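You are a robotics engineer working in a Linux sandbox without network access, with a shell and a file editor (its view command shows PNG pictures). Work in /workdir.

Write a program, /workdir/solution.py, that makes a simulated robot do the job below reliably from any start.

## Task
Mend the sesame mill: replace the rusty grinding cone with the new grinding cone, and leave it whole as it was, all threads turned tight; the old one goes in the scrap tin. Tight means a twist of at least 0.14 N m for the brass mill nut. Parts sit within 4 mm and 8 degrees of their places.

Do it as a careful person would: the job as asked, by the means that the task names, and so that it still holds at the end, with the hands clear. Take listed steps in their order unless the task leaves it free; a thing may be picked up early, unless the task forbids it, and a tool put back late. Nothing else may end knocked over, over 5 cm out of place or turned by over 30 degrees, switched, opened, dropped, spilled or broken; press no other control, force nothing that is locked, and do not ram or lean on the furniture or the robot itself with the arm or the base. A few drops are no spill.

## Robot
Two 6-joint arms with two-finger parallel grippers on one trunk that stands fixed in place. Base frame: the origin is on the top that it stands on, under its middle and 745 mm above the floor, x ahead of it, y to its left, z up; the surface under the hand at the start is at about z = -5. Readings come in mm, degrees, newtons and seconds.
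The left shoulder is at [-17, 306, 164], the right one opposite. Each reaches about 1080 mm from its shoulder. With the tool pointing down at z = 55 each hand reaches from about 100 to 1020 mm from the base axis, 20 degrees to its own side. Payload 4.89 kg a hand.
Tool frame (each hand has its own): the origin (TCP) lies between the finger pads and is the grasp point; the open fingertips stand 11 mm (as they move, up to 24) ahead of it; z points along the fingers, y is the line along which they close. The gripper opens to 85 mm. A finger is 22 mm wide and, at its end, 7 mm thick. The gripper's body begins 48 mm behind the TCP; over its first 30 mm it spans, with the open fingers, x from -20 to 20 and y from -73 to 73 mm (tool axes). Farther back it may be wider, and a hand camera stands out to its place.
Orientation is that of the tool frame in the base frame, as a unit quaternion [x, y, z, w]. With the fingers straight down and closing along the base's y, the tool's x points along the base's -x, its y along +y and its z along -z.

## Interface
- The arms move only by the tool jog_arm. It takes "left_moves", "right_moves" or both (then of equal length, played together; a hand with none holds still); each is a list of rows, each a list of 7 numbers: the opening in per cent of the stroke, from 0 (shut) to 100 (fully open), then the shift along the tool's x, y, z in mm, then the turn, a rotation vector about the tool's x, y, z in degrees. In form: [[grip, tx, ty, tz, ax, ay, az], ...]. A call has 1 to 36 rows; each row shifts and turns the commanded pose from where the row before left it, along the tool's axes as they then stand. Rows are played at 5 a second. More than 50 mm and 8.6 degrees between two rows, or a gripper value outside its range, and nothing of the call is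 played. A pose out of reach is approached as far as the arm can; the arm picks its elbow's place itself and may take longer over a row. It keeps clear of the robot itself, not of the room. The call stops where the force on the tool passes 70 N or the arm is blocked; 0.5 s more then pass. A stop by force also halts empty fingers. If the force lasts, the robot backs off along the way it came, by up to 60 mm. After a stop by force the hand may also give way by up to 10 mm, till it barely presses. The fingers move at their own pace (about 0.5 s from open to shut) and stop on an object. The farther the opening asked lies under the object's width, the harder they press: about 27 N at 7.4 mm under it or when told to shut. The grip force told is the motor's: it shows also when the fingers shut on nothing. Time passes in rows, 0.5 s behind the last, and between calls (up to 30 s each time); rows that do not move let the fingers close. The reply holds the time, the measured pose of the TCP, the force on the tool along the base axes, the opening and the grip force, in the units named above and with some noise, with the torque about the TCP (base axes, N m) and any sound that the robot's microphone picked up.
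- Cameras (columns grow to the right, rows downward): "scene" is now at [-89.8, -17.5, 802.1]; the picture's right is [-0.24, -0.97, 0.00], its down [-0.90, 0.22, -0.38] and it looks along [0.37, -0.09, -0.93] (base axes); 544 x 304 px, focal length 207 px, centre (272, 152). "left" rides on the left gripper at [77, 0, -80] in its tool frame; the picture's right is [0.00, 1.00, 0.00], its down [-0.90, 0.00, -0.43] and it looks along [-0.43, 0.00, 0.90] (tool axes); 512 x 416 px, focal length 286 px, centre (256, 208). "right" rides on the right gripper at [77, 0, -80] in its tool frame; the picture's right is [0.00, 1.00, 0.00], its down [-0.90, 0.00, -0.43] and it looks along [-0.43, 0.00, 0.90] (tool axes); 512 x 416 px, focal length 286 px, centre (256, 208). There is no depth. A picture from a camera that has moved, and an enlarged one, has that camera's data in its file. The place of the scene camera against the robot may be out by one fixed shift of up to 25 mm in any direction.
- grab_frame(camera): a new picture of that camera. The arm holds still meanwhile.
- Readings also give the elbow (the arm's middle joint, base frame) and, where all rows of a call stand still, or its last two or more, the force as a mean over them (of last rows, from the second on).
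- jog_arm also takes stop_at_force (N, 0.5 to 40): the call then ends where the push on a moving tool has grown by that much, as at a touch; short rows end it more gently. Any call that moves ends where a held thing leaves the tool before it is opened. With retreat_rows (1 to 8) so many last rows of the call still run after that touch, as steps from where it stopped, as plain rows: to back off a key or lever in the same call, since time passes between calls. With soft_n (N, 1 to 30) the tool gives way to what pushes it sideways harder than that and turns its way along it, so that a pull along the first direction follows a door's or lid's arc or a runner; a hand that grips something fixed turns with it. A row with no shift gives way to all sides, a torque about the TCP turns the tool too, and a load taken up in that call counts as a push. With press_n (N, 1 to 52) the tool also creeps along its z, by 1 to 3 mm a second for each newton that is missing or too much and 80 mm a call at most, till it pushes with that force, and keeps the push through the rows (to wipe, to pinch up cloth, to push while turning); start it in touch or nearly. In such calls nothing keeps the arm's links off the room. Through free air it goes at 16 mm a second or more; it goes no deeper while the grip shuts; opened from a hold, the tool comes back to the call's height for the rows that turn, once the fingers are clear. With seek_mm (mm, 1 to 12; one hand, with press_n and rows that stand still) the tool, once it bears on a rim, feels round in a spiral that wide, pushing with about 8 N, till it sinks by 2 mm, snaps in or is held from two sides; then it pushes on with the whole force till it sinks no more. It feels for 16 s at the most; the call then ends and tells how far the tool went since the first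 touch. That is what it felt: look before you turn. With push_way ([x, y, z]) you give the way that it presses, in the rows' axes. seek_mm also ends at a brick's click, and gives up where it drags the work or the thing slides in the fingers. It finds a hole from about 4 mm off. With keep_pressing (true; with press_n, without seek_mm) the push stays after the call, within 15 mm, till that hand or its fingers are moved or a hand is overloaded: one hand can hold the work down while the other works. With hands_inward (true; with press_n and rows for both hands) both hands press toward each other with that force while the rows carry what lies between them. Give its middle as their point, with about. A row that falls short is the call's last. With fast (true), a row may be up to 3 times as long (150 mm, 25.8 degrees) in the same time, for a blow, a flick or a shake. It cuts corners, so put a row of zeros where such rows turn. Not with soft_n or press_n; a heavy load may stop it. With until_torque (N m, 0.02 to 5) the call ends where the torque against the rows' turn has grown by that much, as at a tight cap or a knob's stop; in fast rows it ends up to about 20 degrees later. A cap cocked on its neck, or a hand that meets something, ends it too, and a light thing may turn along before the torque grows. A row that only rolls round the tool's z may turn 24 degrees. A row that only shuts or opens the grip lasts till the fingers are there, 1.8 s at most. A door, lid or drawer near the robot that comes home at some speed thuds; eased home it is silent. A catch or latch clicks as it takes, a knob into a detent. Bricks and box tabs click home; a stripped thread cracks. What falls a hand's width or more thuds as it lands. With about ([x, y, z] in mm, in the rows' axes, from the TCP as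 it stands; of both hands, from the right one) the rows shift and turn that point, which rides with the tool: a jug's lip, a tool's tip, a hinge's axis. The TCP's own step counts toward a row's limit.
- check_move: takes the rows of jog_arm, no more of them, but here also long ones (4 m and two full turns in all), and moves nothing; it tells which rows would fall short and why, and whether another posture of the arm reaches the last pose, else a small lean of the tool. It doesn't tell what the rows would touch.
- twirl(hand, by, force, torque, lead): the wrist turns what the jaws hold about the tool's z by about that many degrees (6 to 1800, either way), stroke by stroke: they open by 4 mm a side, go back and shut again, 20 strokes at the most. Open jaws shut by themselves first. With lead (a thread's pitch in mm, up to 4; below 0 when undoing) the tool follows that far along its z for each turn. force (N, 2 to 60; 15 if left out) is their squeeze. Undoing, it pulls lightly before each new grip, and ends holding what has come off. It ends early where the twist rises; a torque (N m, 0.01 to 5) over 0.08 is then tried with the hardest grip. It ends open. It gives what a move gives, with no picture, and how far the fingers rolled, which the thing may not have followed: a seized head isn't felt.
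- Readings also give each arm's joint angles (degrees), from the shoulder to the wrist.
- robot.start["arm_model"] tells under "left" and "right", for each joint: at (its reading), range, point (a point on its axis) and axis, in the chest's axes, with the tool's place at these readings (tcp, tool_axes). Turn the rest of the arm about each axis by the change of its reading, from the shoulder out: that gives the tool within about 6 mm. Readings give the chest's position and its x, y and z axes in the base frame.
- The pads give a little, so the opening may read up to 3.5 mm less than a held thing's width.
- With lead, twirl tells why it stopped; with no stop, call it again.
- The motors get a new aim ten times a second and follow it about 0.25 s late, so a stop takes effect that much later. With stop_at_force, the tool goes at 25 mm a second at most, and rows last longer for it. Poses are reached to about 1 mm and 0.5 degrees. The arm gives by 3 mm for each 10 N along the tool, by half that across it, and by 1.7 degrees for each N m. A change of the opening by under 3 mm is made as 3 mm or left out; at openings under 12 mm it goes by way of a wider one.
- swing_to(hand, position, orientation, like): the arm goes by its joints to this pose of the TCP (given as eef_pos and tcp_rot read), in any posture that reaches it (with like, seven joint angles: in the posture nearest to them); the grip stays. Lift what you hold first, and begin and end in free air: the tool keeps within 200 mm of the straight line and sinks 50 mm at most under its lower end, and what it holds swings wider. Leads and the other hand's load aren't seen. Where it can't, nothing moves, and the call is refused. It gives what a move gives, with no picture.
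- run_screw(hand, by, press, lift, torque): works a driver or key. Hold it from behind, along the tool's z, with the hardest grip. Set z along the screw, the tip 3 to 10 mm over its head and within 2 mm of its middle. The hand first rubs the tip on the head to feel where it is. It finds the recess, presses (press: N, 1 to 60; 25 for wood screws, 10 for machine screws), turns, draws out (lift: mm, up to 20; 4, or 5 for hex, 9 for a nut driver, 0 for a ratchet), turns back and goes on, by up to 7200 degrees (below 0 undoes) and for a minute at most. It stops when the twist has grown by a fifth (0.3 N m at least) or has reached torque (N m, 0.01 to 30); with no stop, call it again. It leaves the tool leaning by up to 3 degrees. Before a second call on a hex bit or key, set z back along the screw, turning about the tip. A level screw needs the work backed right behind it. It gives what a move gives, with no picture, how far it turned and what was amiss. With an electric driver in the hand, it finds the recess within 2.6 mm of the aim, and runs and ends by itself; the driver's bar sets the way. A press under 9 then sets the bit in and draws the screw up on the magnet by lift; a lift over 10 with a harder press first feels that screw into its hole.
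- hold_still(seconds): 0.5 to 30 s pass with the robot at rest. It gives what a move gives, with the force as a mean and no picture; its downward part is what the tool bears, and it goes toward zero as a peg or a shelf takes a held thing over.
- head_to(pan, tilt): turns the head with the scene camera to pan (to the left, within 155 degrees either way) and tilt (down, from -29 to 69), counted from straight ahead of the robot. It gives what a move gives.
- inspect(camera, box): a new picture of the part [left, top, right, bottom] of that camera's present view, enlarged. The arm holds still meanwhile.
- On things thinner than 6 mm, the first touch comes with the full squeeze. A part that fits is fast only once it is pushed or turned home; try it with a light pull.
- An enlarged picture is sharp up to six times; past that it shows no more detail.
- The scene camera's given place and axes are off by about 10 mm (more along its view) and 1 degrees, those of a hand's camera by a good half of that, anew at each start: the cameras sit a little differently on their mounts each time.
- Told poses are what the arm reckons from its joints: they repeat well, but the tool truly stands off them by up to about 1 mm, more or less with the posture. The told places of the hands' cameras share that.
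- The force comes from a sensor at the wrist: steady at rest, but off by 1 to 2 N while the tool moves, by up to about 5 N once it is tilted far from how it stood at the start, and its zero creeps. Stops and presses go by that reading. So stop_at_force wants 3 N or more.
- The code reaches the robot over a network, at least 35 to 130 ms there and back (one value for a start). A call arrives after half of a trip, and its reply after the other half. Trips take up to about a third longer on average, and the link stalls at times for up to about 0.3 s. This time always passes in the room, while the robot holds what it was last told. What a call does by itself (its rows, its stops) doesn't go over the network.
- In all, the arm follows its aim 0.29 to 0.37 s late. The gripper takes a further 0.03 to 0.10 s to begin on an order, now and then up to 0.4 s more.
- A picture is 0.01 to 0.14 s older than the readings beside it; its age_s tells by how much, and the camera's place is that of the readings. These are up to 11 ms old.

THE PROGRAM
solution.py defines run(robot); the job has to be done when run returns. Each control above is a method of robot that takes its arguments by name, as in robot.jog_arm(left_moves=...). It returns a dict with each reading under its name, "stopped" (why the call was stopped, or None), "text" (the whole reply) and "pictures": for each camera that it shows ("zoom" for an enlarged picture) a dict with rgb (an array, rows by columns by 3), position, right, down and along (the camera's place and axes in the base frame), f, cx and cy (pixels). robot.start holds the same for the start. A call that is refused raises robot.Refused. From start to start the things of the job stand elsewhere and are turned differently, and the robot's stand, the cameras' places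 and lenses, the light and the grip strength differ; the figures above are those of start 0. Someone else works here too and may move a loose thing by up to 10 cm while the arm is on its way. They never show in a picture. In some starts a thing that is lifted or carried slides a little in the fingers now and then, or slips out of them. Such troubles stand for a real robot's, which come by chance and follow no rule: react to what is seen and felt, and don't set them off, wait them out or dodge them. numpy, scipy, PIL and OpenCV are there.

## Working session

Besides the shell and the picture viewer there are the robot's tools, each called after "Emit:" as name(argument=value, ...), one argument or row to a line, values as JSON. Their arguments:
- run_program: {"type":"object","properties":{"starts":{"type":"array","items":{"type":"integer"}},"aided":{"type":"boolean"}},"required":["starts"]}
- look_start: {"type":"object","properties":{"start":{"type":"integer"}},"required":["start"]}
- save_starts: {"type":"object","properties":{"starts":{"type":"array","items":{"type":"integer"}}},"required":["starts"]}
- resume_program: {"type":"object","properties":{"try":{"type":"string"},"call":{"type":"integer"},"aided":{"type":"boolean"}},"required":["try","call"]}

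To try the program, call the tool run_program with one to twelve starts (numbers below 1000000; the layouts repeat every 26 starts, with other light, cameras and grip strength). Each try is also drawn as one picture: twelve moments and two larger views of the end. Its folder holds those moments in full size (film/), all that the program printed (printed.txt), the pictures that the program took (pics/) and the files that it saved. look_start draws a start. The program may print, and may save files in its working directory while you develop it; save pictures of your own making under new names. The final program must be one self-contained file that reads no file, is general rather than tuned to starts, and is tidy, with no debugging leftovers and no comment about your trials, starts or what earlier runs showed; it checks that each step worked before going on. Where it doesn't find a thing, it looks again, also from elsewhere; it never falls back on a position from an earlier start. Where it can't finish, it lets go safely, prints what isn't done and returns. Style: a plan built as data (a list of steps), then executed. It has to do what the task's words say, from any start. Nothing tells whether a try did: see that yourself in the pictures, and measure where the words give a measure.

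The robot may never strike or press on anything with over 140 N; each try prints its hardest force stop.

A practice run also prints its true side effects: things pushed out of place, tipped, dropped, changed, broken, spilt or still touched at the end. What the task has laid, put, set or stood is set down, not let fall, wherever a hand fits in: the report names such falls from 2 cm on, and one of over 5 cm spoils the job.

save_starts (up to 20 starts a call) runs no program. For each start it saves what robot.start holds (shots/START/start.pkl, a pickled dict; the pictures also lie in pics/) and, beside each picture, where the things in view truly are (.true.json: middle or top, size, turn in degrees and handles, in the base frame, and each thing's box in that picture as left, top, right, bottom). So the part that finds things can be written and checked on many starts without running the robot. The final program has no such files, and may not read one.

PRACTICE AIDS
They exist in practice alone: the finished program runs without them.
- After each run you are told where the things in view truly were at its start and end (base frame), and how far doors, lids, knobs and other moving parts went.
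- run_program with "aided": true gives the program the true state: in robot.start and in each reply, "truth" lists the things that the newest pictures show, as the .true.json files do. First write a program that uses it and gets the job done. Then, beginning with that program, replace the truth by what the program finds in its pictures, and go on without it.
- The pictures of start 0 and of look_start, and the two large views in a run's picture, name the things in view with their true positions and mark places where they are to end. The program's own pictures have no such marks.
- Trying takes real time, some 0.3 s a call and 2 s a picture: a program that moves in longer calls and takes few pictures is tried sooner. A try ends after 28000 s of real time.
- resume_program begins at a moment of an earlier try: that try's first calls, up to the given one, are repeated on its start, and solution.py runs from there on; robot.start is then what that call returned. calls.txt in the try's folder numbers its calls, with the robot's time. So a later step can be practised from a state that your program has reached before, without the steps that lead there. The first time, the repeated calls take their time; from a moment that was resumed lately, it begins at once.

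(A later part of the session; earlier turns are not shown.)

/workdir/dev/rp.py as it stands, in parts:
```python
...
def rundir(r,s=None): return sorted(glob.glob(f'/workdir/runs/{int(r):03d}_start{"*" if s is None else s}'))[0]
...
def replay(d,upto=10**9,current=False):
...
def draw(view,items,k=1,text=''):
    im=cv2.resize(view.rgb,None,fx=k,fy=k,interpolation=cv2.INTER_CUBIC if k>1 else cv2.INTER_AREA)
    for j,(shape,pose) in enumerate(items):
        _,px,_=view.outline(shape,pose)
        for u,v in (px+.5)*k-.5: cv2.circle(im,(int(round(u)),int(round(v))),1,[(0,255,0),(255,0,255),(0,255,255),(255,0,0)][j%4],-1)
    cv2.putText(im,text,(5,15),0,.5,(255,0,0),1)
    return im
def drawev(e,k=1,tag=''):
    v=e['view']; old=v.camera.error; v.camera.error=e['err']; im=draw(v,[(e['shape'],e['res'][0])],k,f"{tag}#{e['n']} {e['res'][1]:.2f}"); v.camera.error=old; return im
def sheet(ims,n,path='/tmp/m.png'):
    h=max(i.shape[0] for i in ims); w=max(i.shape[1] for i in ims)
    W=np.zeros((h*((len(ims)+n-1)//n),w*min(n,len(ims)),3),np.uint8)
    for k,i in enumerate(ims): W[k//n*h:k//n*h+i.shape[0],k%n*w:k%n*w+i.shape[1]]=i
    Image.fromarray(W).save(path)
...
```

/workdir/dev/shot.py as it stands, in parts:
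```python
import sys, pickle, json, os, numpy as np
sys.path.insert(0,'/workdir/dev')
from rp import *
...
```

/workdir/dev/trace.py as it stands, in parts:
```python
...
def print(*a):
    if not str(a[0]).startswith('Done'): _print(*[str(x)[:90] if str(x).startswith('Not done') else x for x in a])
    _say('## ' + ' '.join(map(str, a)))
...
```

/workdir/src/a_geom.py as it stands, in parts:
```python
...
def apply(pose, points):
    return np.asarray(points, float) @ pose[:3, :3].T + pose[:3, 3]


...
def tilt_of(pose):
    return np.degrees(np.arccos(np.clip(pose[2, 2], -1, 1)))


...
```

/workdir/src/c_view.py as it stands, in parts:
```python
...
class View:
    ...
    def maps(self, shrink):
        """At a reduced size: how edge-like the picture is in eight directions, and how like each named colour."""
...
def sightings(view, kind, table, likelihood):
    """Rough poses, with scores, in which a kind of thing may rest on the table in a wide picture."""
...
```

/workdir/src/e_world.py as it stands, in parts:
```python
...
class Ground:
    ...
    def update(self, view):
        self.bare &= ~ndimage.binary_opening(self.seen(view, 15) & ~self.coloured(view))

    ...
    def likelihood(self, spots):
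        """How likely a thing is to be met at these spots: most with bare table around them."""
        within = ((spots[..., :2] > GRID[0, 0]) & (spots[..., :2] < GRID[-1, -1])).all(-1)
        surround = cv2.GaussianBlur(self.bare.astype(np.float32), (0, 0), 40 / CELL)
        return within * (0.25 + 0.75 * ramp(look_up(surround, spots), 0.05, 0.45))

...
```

Emit:
run_program(
  starts=[0,3,16,5,11,15,22,20,17],
  aided=true,
)

```text
start 0: the program ran to its end; ended at 24 s after 23 calls; force stops 0; side effects: none; picture: runs/019_start0/film.png
truly, at the start (base frame, mm): sesame mill middle [238.0, -258.0, 95.0], turned 89.0 degrees; new grinding cone middle [17.0, -183.0, 45.0], turned -70.0 degrees; mill crank middle [240.0, -215.0, 183.0], turned 89.0 degrees; brass mill nut middle [238.0, -258.0, 187.0], turned 89.0 degrees; rusty grinding cone middle [238.0, -258.0, 129.0], turned 89.0 degrees; scrap tin top [290.0, 25.0, -1.0], turned 53.0 degrees
truly, at the end (base frame, mm): sesame mill middle [238.0, -258.0, 95.0], turned 89.0 degrees; new grinding cone middle [17.0, -183.0, 45.0], turned -70.0 degrees; mill crank middle [240.0, -215.0, 183.0], turned 89.0 degrees; brass mill nut middle [238.0, -258.0, 187.0], turned 89.0 degrees; rusty grinding cone middle [238.0, -258.0, 129.0], turned 89.0 degrees; scrap tin top [290.0, 25.0, -1.0], turned 53.0 degrees
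mill (240.48 -243.15 -5.00 y88.2 t0.0) leaflet (-71.31 434.85 -6.58 y-1.1 t0.0) ['0.23]', '0.52]', '0.23]']
calls 23 cpu 14

start 3: the program ran to its end; ended at 9 s after 14 calls; force stops 0; side effects: none; picture: runs/019_start3/film.png
truly, at the start (base frame, mm): sesame mill middle [180.0, -116.0, 96.0], turned 131.0 degrees; new grinding cone middle [158.0, 108.0, 47.0], turned -138.0 degrees; mill crank middle [152.0, -83.0, 185.0], turned 131.0 degrees; brass mill nut middle [180.0, -116.0, 189.0], turned 131.0 degrees; rusty grinding cone middle [180.0, -116.0, 130.0], turned 131.0 degrees; scrap tin top [234.0, 286.0, 1.0], turned 78.0 degrees
truly, at the end (base frame, mm): sesame mill middle [180.0, -116.0, 96.0], turned 131.0 degrees; new grinding cone middle [158.0, 108.0, 47.0], turned -138.0 degrees; mill crank middle [152.0, -83.0, 185.0], turned 131.0 degrees; brass mill nut middle [180.0, -116.0, 189.0], turned 131.0 degrees; rusty grinding cone middle [180.0, -116.0, 130.0], turned 131.0 degrees; scrap tin top [234.0, 286.0, 1.0], turned 78.0 degrees
mill (160.37 -128.28 -5.00 y130.6 t0.0) leaflet (225.93 469.10 -6.60 y91.3 t0.3) ['0.54]', '0.86]']
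calls 14 cpu 9

start 16: the program ran to its end; ended at 11 s after 14 calls; force stops 0; side effects: none; picture: runs/019_start16/film.png
truly, at the start (base frame, mm): sesame mill middle [169.0, -155.0, 98.0], turned 134.0 degrees; new grinding cone middle [189.0, 32.0, 49.0], turned 143.0 degrees; mill crank middle [139.0, -124.0, 186.0], turned 134.0 degrees; brass mill nut middle [169.0, -155.0, 191.0], turned 134.0 degrees; rusty grinding cone middle [169.0, -155.0, 132.0], turned 134.0 degrees; scrap tin top [309.0, 270.0, 3.0], turned 87.0 degrees
truly, at the end (base frame, mm): sesame mill middle [169.0, -155.0, 98.0], turned 134.0 degrees; new grinding cone middle [189.0, 32.0, 49.0], turned 143.0 degrees; mill crank middle [139.0, -124.0, 186.0], turned 134.0 degrees; brass mill nut middle [169.0, -155.0, 191.0], turned 134.0 degrees; rusty grinding cone middle [169.0, -155.0, 132.0], turned 134.0 degrees; scrap tin top [309.0, 270.0, 3.0], turned 87.0 degrees
mill (182.28 -153.50 -5.00 y133.3 t0.0) leaflet (-175.25 -236.14 -8.73 y84.1 t0.7) ['0.44]', '0.36]']
calls 14 cpu 10

start 5: the program ran to its end; ended at 14 s after 16 calls; force stops 0; side effects: none; picture: runs/019_start5/film.png
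truly, at the start (base frame, mm): sesame mill middle [206.0, 41.0, 90.0], turned -72.0 degrees; new grinding cone middle [351.0, -100.0, 40.0], turned -176.0 degrees; mill crank middle [220.0, 0.0, 178.0], turned -72.0 degrees; brass mill nut middle [206.0, 41.0, 182.0], turned -72.0 degrees; rusty grinding cone middle [206.0, 41.0, 124.0], turned -72.0 degrees; scrap tin top [132.0, -185.0, -6.0], turned -102.0 degrees; sesame mill leaflet middle [450.0, 271.0, 123.0], turned -94.0 degrees; shed crock middle [557.0, -576.0, 66.0], turned -87.0 degrees
truly, at the end (base frame, mm): sesame mill middle [206.0, 41.0, 90.0], turned -72.0 degrees; new grinding cone middle [351.0, -100.0, 40.0], turned -176.0 degrees; mill crank middle [220.0, 0.0, 178.0], turned -72.0 degrees; brass mill nut middle [206.0, 41.0, 182.0], turned -72.0 degrees; rusty grinding cone middle [206.0, 41.0, 124.0], turned -72.0 degrees; scrap tin top [132.0, -185.0, -6.0], turned -102.0 degrees; sesame mill leaflet middle [450.0, 271.0, 123.0], turned -94.0 degrees; shed crock middle [557.0, -576.0, 66.0], turned -87.0 degrees
mill (199.91 49.63 -5.00 y-70.9 t0.0) leaflet (451.76 288.66 -10.50 y-91.6 t0.4) ['0.67]']
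calls 16 cpu 14

start 11: the program ran to its end; ended at 14 s after 13 calls; force stops 0; side effects: none; picture: runs/019_start11/film.png
truly, at the start (base frame, mm): sesame mill middle [209.0, 183.0, 94.0], turned -55.0 degrees; new grinding cone middle [275.0, -48.0, 45.0], turned -98.0 degrees; mill crank middle [234.0, 147.0, 182.0], turned -55.0 degrees; brass mill nut middle [209.0, 183.0, 187.0], turned -55.0 degrees; rusty grinding cone middle [209.0, 183.0, 128.0], turned -55.0 degrees; scrap tin top [89.0, -185.0, -1.0], turned -108.0 degrees; sesame mill leaflet middle [486.0, 365.0, 127.0], turned -93.0 degrees
truly, at the end (base frame, mm): sesame mill middle [209.0, 183.0, 94.0], turned -55.0 degrees; new grinding cone middle [275.0, -48.0, 45.0], turned -98.0 degrees; mill crank middle [234.0, 147.0, 182.0], turned -55.0 degrees; brass mill nut middle [209.0, 183.0, 187.0], turned -55.0 degrees; rusty grinding cone middle [209.0, 183.0, 128.0], turned -55.0 degrees; scrap tin top [89.0, -185.0, -1.0], turned -108.0 degrees; sesame mill leaflet middle [486.0, 365.0, 127.0], turned -93.0 degrees
mill (211.23 186.37 -5.00 y-56.1 t0.0) leaflet (502.89 369.70 -7.60 y-92.7 t1.5) ['0.66]']
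calls 13 cpu 14

start 15: the program ran to its end; ended at 17 s after 16 calls; force stops 0; side effects: none; picture: runs/019_start15/film.png
truly, at the start (base frame, mm): sesame mill middle [220.0, 219.0, 95.0], turned -74.0 degrees; new grinding cone middle [193.0, -51.0, 46.0], turned 108.0 degrees; mill crank middle [232.0, 177.0, 184.0], turned -74.0 degrees; brass mill nut middle [220.0, 219.0, 188.0], turned -74.0 degrees; rusty grinding cone middle [220.0, 219.0, 129.0], turned -74.0 degrees; scrap tin top [94.0, -205.0, 0.0], turned -73.0 degrees
truly, at the end (base frame, mm): sesame mill middle [220.0, 219.0, 95.0], turned -74.0 degrees; new grinding cone middle [193.0, -51.0, 46.0], turned 108.0 degrees; mill crank middle [232.0, 177.0, 184.0], turned -74.0 degrees; brass mill nut middle [220.0, 219.0, 188.0], turned -74.0 degrees; rusty grinding cone middle [220.0, 219.0, 129.0], turned -74.0 degrees; scrap tin top [94.0, -205.0, 0.0], turned -73.0 degrees
mill (210.21 217.09 -5.00 y-74.4 t0.0) leaflet (508.57 399.37 -5.61 y-85.2 t1.3) ['0.62]']
calls 16 cpu 16

start 22: the program ran to its end; ended at 13 s after 13 calls; force stops 0; side effects: none; picture: runs/019_start22/film.png
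truly, at the start (base frame, mm): sesame mill middle [146.0, 156.0, 93.0], turned -72.0 degrees; new grinding cone middle [100.0, -195.0, 43.0], turned -120.0 degrees; mill crank middle [159.0, 114.0, 181.0], turned -72.0 degrees; brass mill nut middle [146.0, 156.0, 185.0], turned -72.0 degrees; rusty grinding cone middle [146.0, 155.0, 126.0], turned -72.0 degrees; scrap tin top [180.0, -67.0, -3.0], turned -25.0 degrees; sesame mill leaflet middle [391.0, 354.0, 126.0], turned -98.0 degrees
truly, at the end (base frame, mm): sesame mill middle [146.0, 156.0, 93.0], turned -72.0 degrees; new grinding cone middle [100.0, -195.0, 43.0], turned -120.0 degrees; mill crank middle [159.0, 114.0, 181.0], turned -72.0 degrees; brass mill nut middle [146.0, 156.0, 185.0], turned -72.0 degrees; rusty grinding cone middle [146.0, 155.0, 126.0], turned -72.0 degrees; scrap tin top [180.0, -67.0, -3.0], turned -25.0 degrees; sesame mill leaflet middle [391.0, 354.0, 126.0], turned -98.0 degrees
mill (131.60 161.15 -5.00 y-71.6 t0.0) leaflet (386.87 366.18 -8.19 y-96.8 t0.9) ['0.72]']
calls 13 cpu 12

start 20: the program ran to its end; ended at 12 s after 13 calls; force stops 0; side effects: none; picture: runs/019_start20/film.png
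truly, at the start (base frame, mm): sesame mill middle [203.0, 141.0, 99.0], turned -73.0 degrees; new grinding cone middle [272.0, -17.0, 49.0], turned 125.0 degrees; mill crank middle [216.0, 99.0, 187.0], turned -73.0 degrees; brass mill nut middle [203.0, 141.0, 191.0], turned -73.0 degrees; rusty grinding cone middle [203.0, 141.0, 132.0], turned -73.0 degrees; scrap tin top [150.0, -84.0, 3.0], turned -91.0 degrees; sesame mill leaflet middle [446.0, 400.0, 132.0], turned -99.0 degrees
truly, at the end (base frame, mm): sesame mill middle [203.0, 141.0, 99.0], turned -73.0 degrees; new grinding cone middle [272.0, -17.0, 49.0], turned 125.0 degrees; mill crank middle [216.0, 99.0, 187.0], turned -73.0 degrees; brass mill nut middle [203.0, 141.0, 191.0], turned -73.0 degrees; rusty grinding cone middle [203.0, 141.0, 132.0], turned -73.0 degrees; scrap tin top [150.0, -84.0, 3.0], turned -91.0 degrees; sesame mill leaflet middle [446.0, 400.0, 132.0], turned -99.0 degrees
mill (223.70 136.01 -5.00 y-73.5 t0.0) leaflet (481.29 397.81 -5.45 y-98.5 t2.0) ['0.66]']
calls 13 cpu 12

start 17: the program ran to its end; ended at 45 s after 48 calls; force stops 0; side effects: none; picture: runs/019_start17/film.png
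truly, at the start (base frame, mm): sesame mill middle [243.0, 58.0, 92.0], turned -56.0 degrees; new grinding cone middle [99.0, -76.0, 12.0], turned 113.0 degrees; mill crank middle [262.0, 19.0, 181.0], turned -66.0 degrees; brass mill nut middle [243.0, 58.0, 185.0], turned -56.0 degrees; rusty grinding cone middle [244.0, 58.0, 126.0], turned -66.0 degrees; scrap tin top [152.0, -196.0, -3.0], turned -107.0 degrees; sesame mill leaflet middle [492.0, 246.0, 126.0], turned -81.0 degrees
truly, at the end (base frame, mm): sesame mill middle [243.0, 58.0, 92.0], turned -56.0 degrees; new grinding cone middle [99.0, -76.0, 12.0], turned 113.0 degrees; mill crank middle [262.0, 19.0, 181.0], turned -66.0 degrees; brass mill nut middle [243.0, 58.0, 185.0], turned -56.0 degrees; rusty grinding cone middle [244.0, 58.0, 126.0], turned -66.0 degrees; scrap tin top [152.0, -196.0, -3.0], turned -107.0 degrees; sesame mill leaflet middle [492.0, 246.0, 126.0], turned -81.0 degrees
Setback: the new cone is nowhere to be seen.
Setback: the new cone is nowhere to be seen.
mill (241.67 58.45 -5.00 y-56.8 t0.0) leaflet (490.89 243.45 -1.02 y-82.9 t1.0) ['0.67]', '0.67]', '0.68]']
calls 48 cpu 42
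```

```bash
cd /workdir && cat > /tmp/t.py <<'E'
import sys; sys.path.insert(0,'/workdir/dev')
from rp import *
ims=[]
for s in (0,3,16):
    ns,b,ev,views=replay(rundir(19,s))
    ims+=[drawev(e,1,str(s)) for e in ev if e['shape'] is b.leaflet.kind.shape]
ns,b,ev,views=replay(rundir(19,17),18)
ims+=[drawev(e,1,'17') for e in ev if e['shape'] is b.new_cone.kind.shape][:5]
sheet(ims,3)
E
python /tmp/t.py; grep "measure(scene, new" runs/019_start17/log.txt | cut -c1-200
```

```text
  measure(scene, new cone, [(-51.26 240.71 -5.00 y0.0 t0.0) ..108], 25) = [(-53.98 229.55 -5.00 y37.9 t0.0), 0.06]
  measure(scene, new cone, [(212.46 -259.69 -5.00 y0.0 t0.0) ..108], 25) = [(158.72 -247.02 17.43 y-28.9 t81.4), 0.08]
  measure(scene, new cone, [(416.98 35.40 -5.00 y0.0 t0.0) ..108], 25) = [(425.13 44.68 -5.00 y35.4 t0.0), 0.23]
  measure(scene, new cone, [(-103.83 -243.09 -5.00 y0.0 t0.0) ..108], 25) = [(-104.98 -230.87 -5.00 y38.0 t0.0), 0.06]
  measure(scene, new cone, [(212.66 -258.26 -5.00 y0.0 t0.0) ..108], 25) = [(157.78 -246.58 19.30 y-21.7 t83.6), 0.09]
  measure(scene, new cone, [(229.59 -199.95 -5.00 y0.0 t0.0) ..108], 25) = [(188.25 -150.87 15.82 y-32.4 t79.5), 0.07]
  measure(scene, new cone, [(-48.99 276.63 -5.00 y0.0 t0.0) ..108], 25) = [(-46.11 300.63 -5.00 y35.7 t0.0), 0.07]
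  measure(scene, new cone, [(413.44 35.72 -5.00 y0.0 t0.0) ..108], 25) = [(379.74 45.08 12.14 y1.7 t75.2), 0.22]
  measure(scene, new cone, [(212.57 -258.19 -5.00 y0.0 t0.0) ..108], 25) = [(158.73 -241.25 20.60 y-21.4 t85.1), 0.08]
  measure(scene, new cone, [(70.58 -93.73 -5.00 y0.0 t0.0) ..108], 25) = [(60.07 -108.51 23.84 y-110.1 t99.9), 0.48]
  measure(scene, new cone, [(-48.15 268.15 -5.00 y0.0 t0.0) ..108], 25) = [(-51.11 227.42 5.40 y84.9 t67.0), 0.07]
  measure(scene, new cone, [(-104.78 -256.67 -5.00 y0.0 t0.0) ..108], 25) = [(-105.41 -233.79 -5.00 y36.6 t0.0), 0.06]
```

View /tmp/m.png

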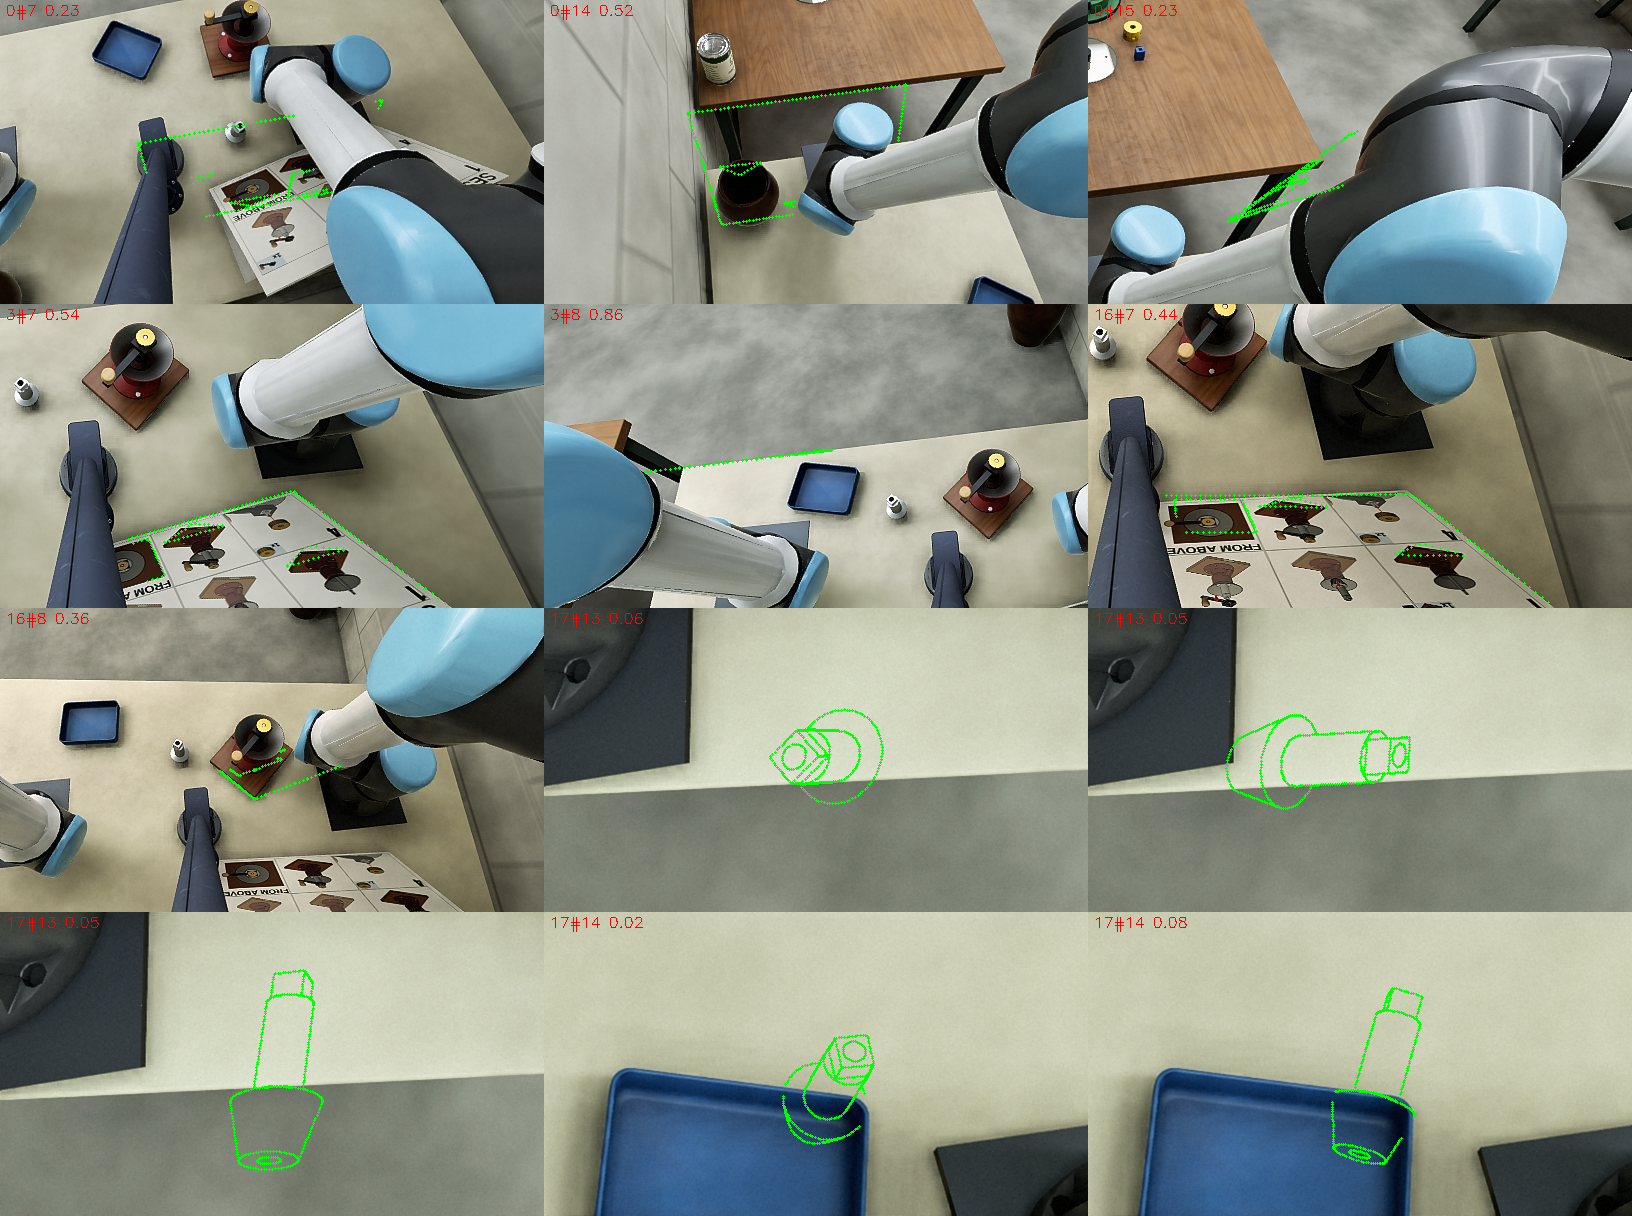

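```bash
cd /workdir && cat > /tmp/t.py <<'E'
import sys; sys.path.insert(0,'/workdir/dev')
from rp import *
ims=[]
ns,b,ev,views=replay(rundir(19,17),12)
for n in (10,11,12):
    v=views[n]; ims.append(v.rgb); g=lambda m:np.dstack([np.clip(m*255,0,255).astype(np.uint8)]*3)
    ims.append(g(v.hues['steel'])); M=v.maps(1)
    B=[cv2.GaussianBlur(M[k],(0,0),10) for k in range(8)]
    ims.append(g(np.min(B,0)*8))
sheet(ims,3)
E
python /tmp/t.py
```

```text
(no output)
```

View /tmp/m.png

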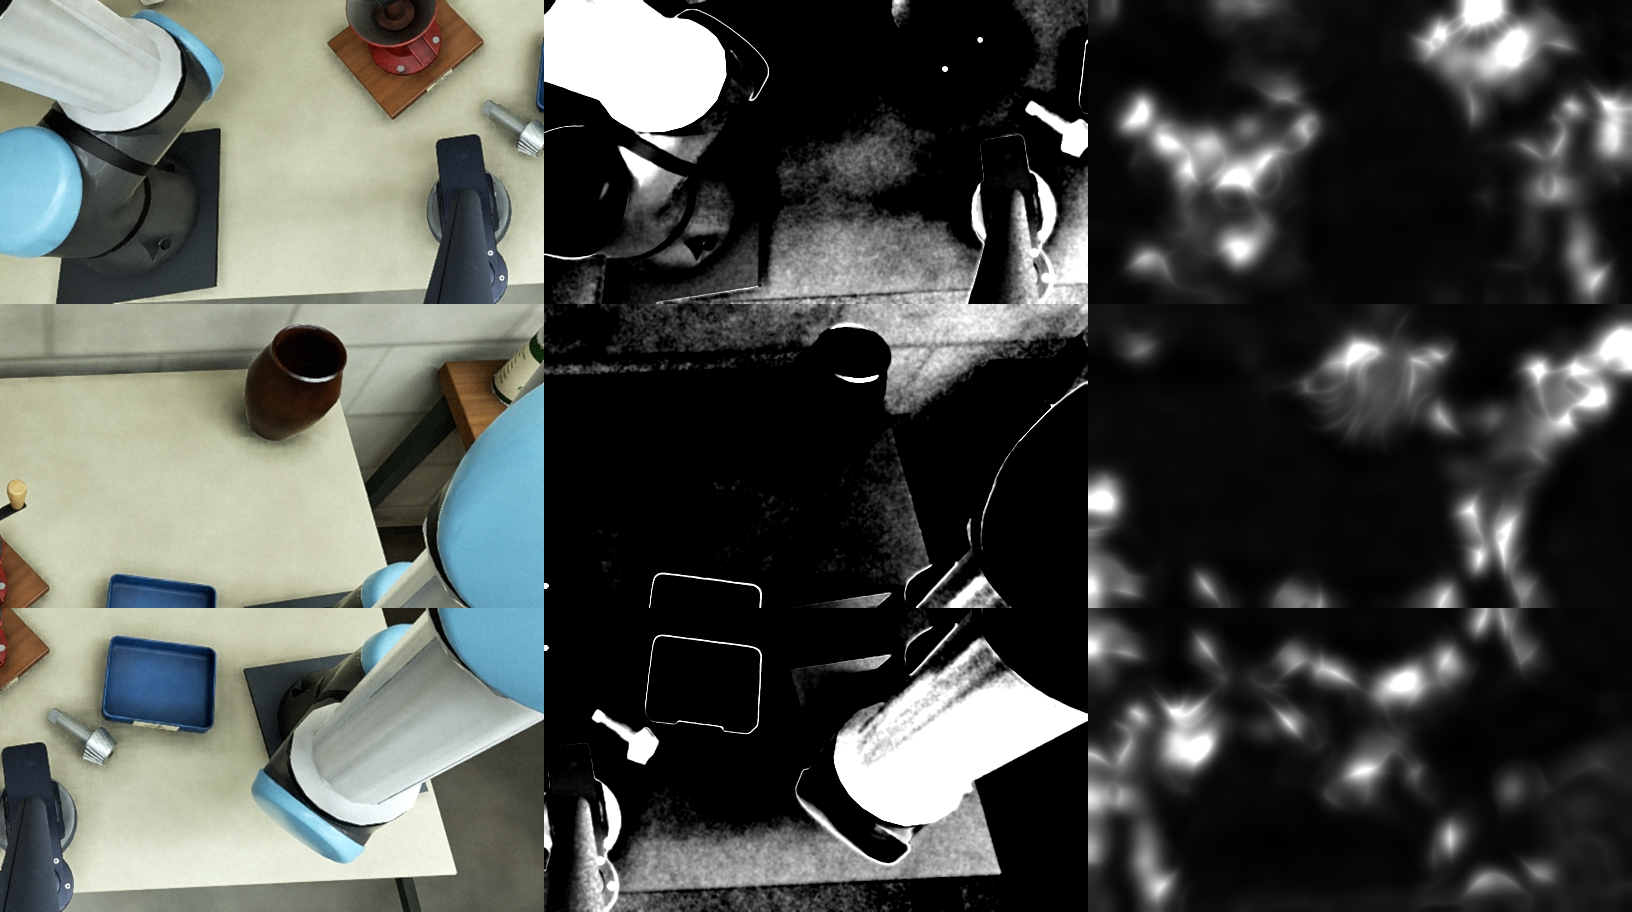

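```bash
cd /workdir && cat > /tmp/t.py <<'E'
import sys; sys.path.insert(0,'/workdir/dev')
from rp import *
ims=[]
ns,b,ev,views=replay(rundir(19,17),12); globals().update({k:v for k,v in ns.items() if k!='print'})
for n in (9,10,11,12):
    v=views[n]; S=sightings(v,b.new_cone.kind,b.ground.level,b.ground.likelihood)
    print(n,[(apply(p,(0,0,50))[:2].round().tolist(),round(tilt_of(p)),round(s,2),round(float(b.ground.likelihood(apply(p,(0,0,50)))),2)) for p,s in S])
    ims.append(draw(v,[(b.new_cone.kind.shape,p) for p,s in S]))
ims.append(np.dstack([b.ground.bare.astype(np.uint8)[::-1,::-1]*255]*3))
ns,b,ev,views=replay(rundir(19,17))
ims+=[drawev(e) for e in ev if e['shape'] is b.new_cone.kind.shape and e['res'][1]>.4]
sheet(ims,3)
E
python /tmp/t.py
```

```text
9 [([372.0, 89.0], 72, 0.02, 0.32), ([419.0, 177.0], 99, 0.07, 0.32), ([423.0, 282.0], 72, 0.09, 0.25), ([389.0, 111.0], 72, 0.05, 0.34), ([423.0, 282.0], 72, 0.09, 0.25), ([616.0, -147.0], 72, 0.08, 0.77), ([417.0, 35.0], 0, 0.16, 0.58)]
10 [([144.0, 120.0], 99, 0.08, 1.0), ([-60.0, 340.0], 99, 0.08, 0.28), ([-51.0, 241.0], 99, 0.23, 1.0)]
11 [([177.0, -492.0], 99, 0.03, 0.94), ([620.0, -83.0], 99, 0.08, 0.79), ([578.0, -805.0], 72, 0.06, 0.25), ([545.0, -657.0], 72, 0.06, 0.25), ([549.0, -622.0], 72, 0.06, 0.25), ([621.0, -79.0], 99, 0.08, 0.8), ([203.0, -278.0], 72, 0.16, 0.96)]
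12 [([-79.0, -317.0], 99, 0.07, 0.7), ([-104.0, -243.0], 99, 0.16, 1.0), ([93.0, -73.0], 99, 0.14, 0.28), ([-79.0, -348.0], 72, 0.0, 0.37), ([-64.0, -432.0], 99, 0.0, 0.25), ([132.0, -425.0], 72, 0.03, 0.36), ([212.0, -260.0], 72, 0.2, 0.86)]
```

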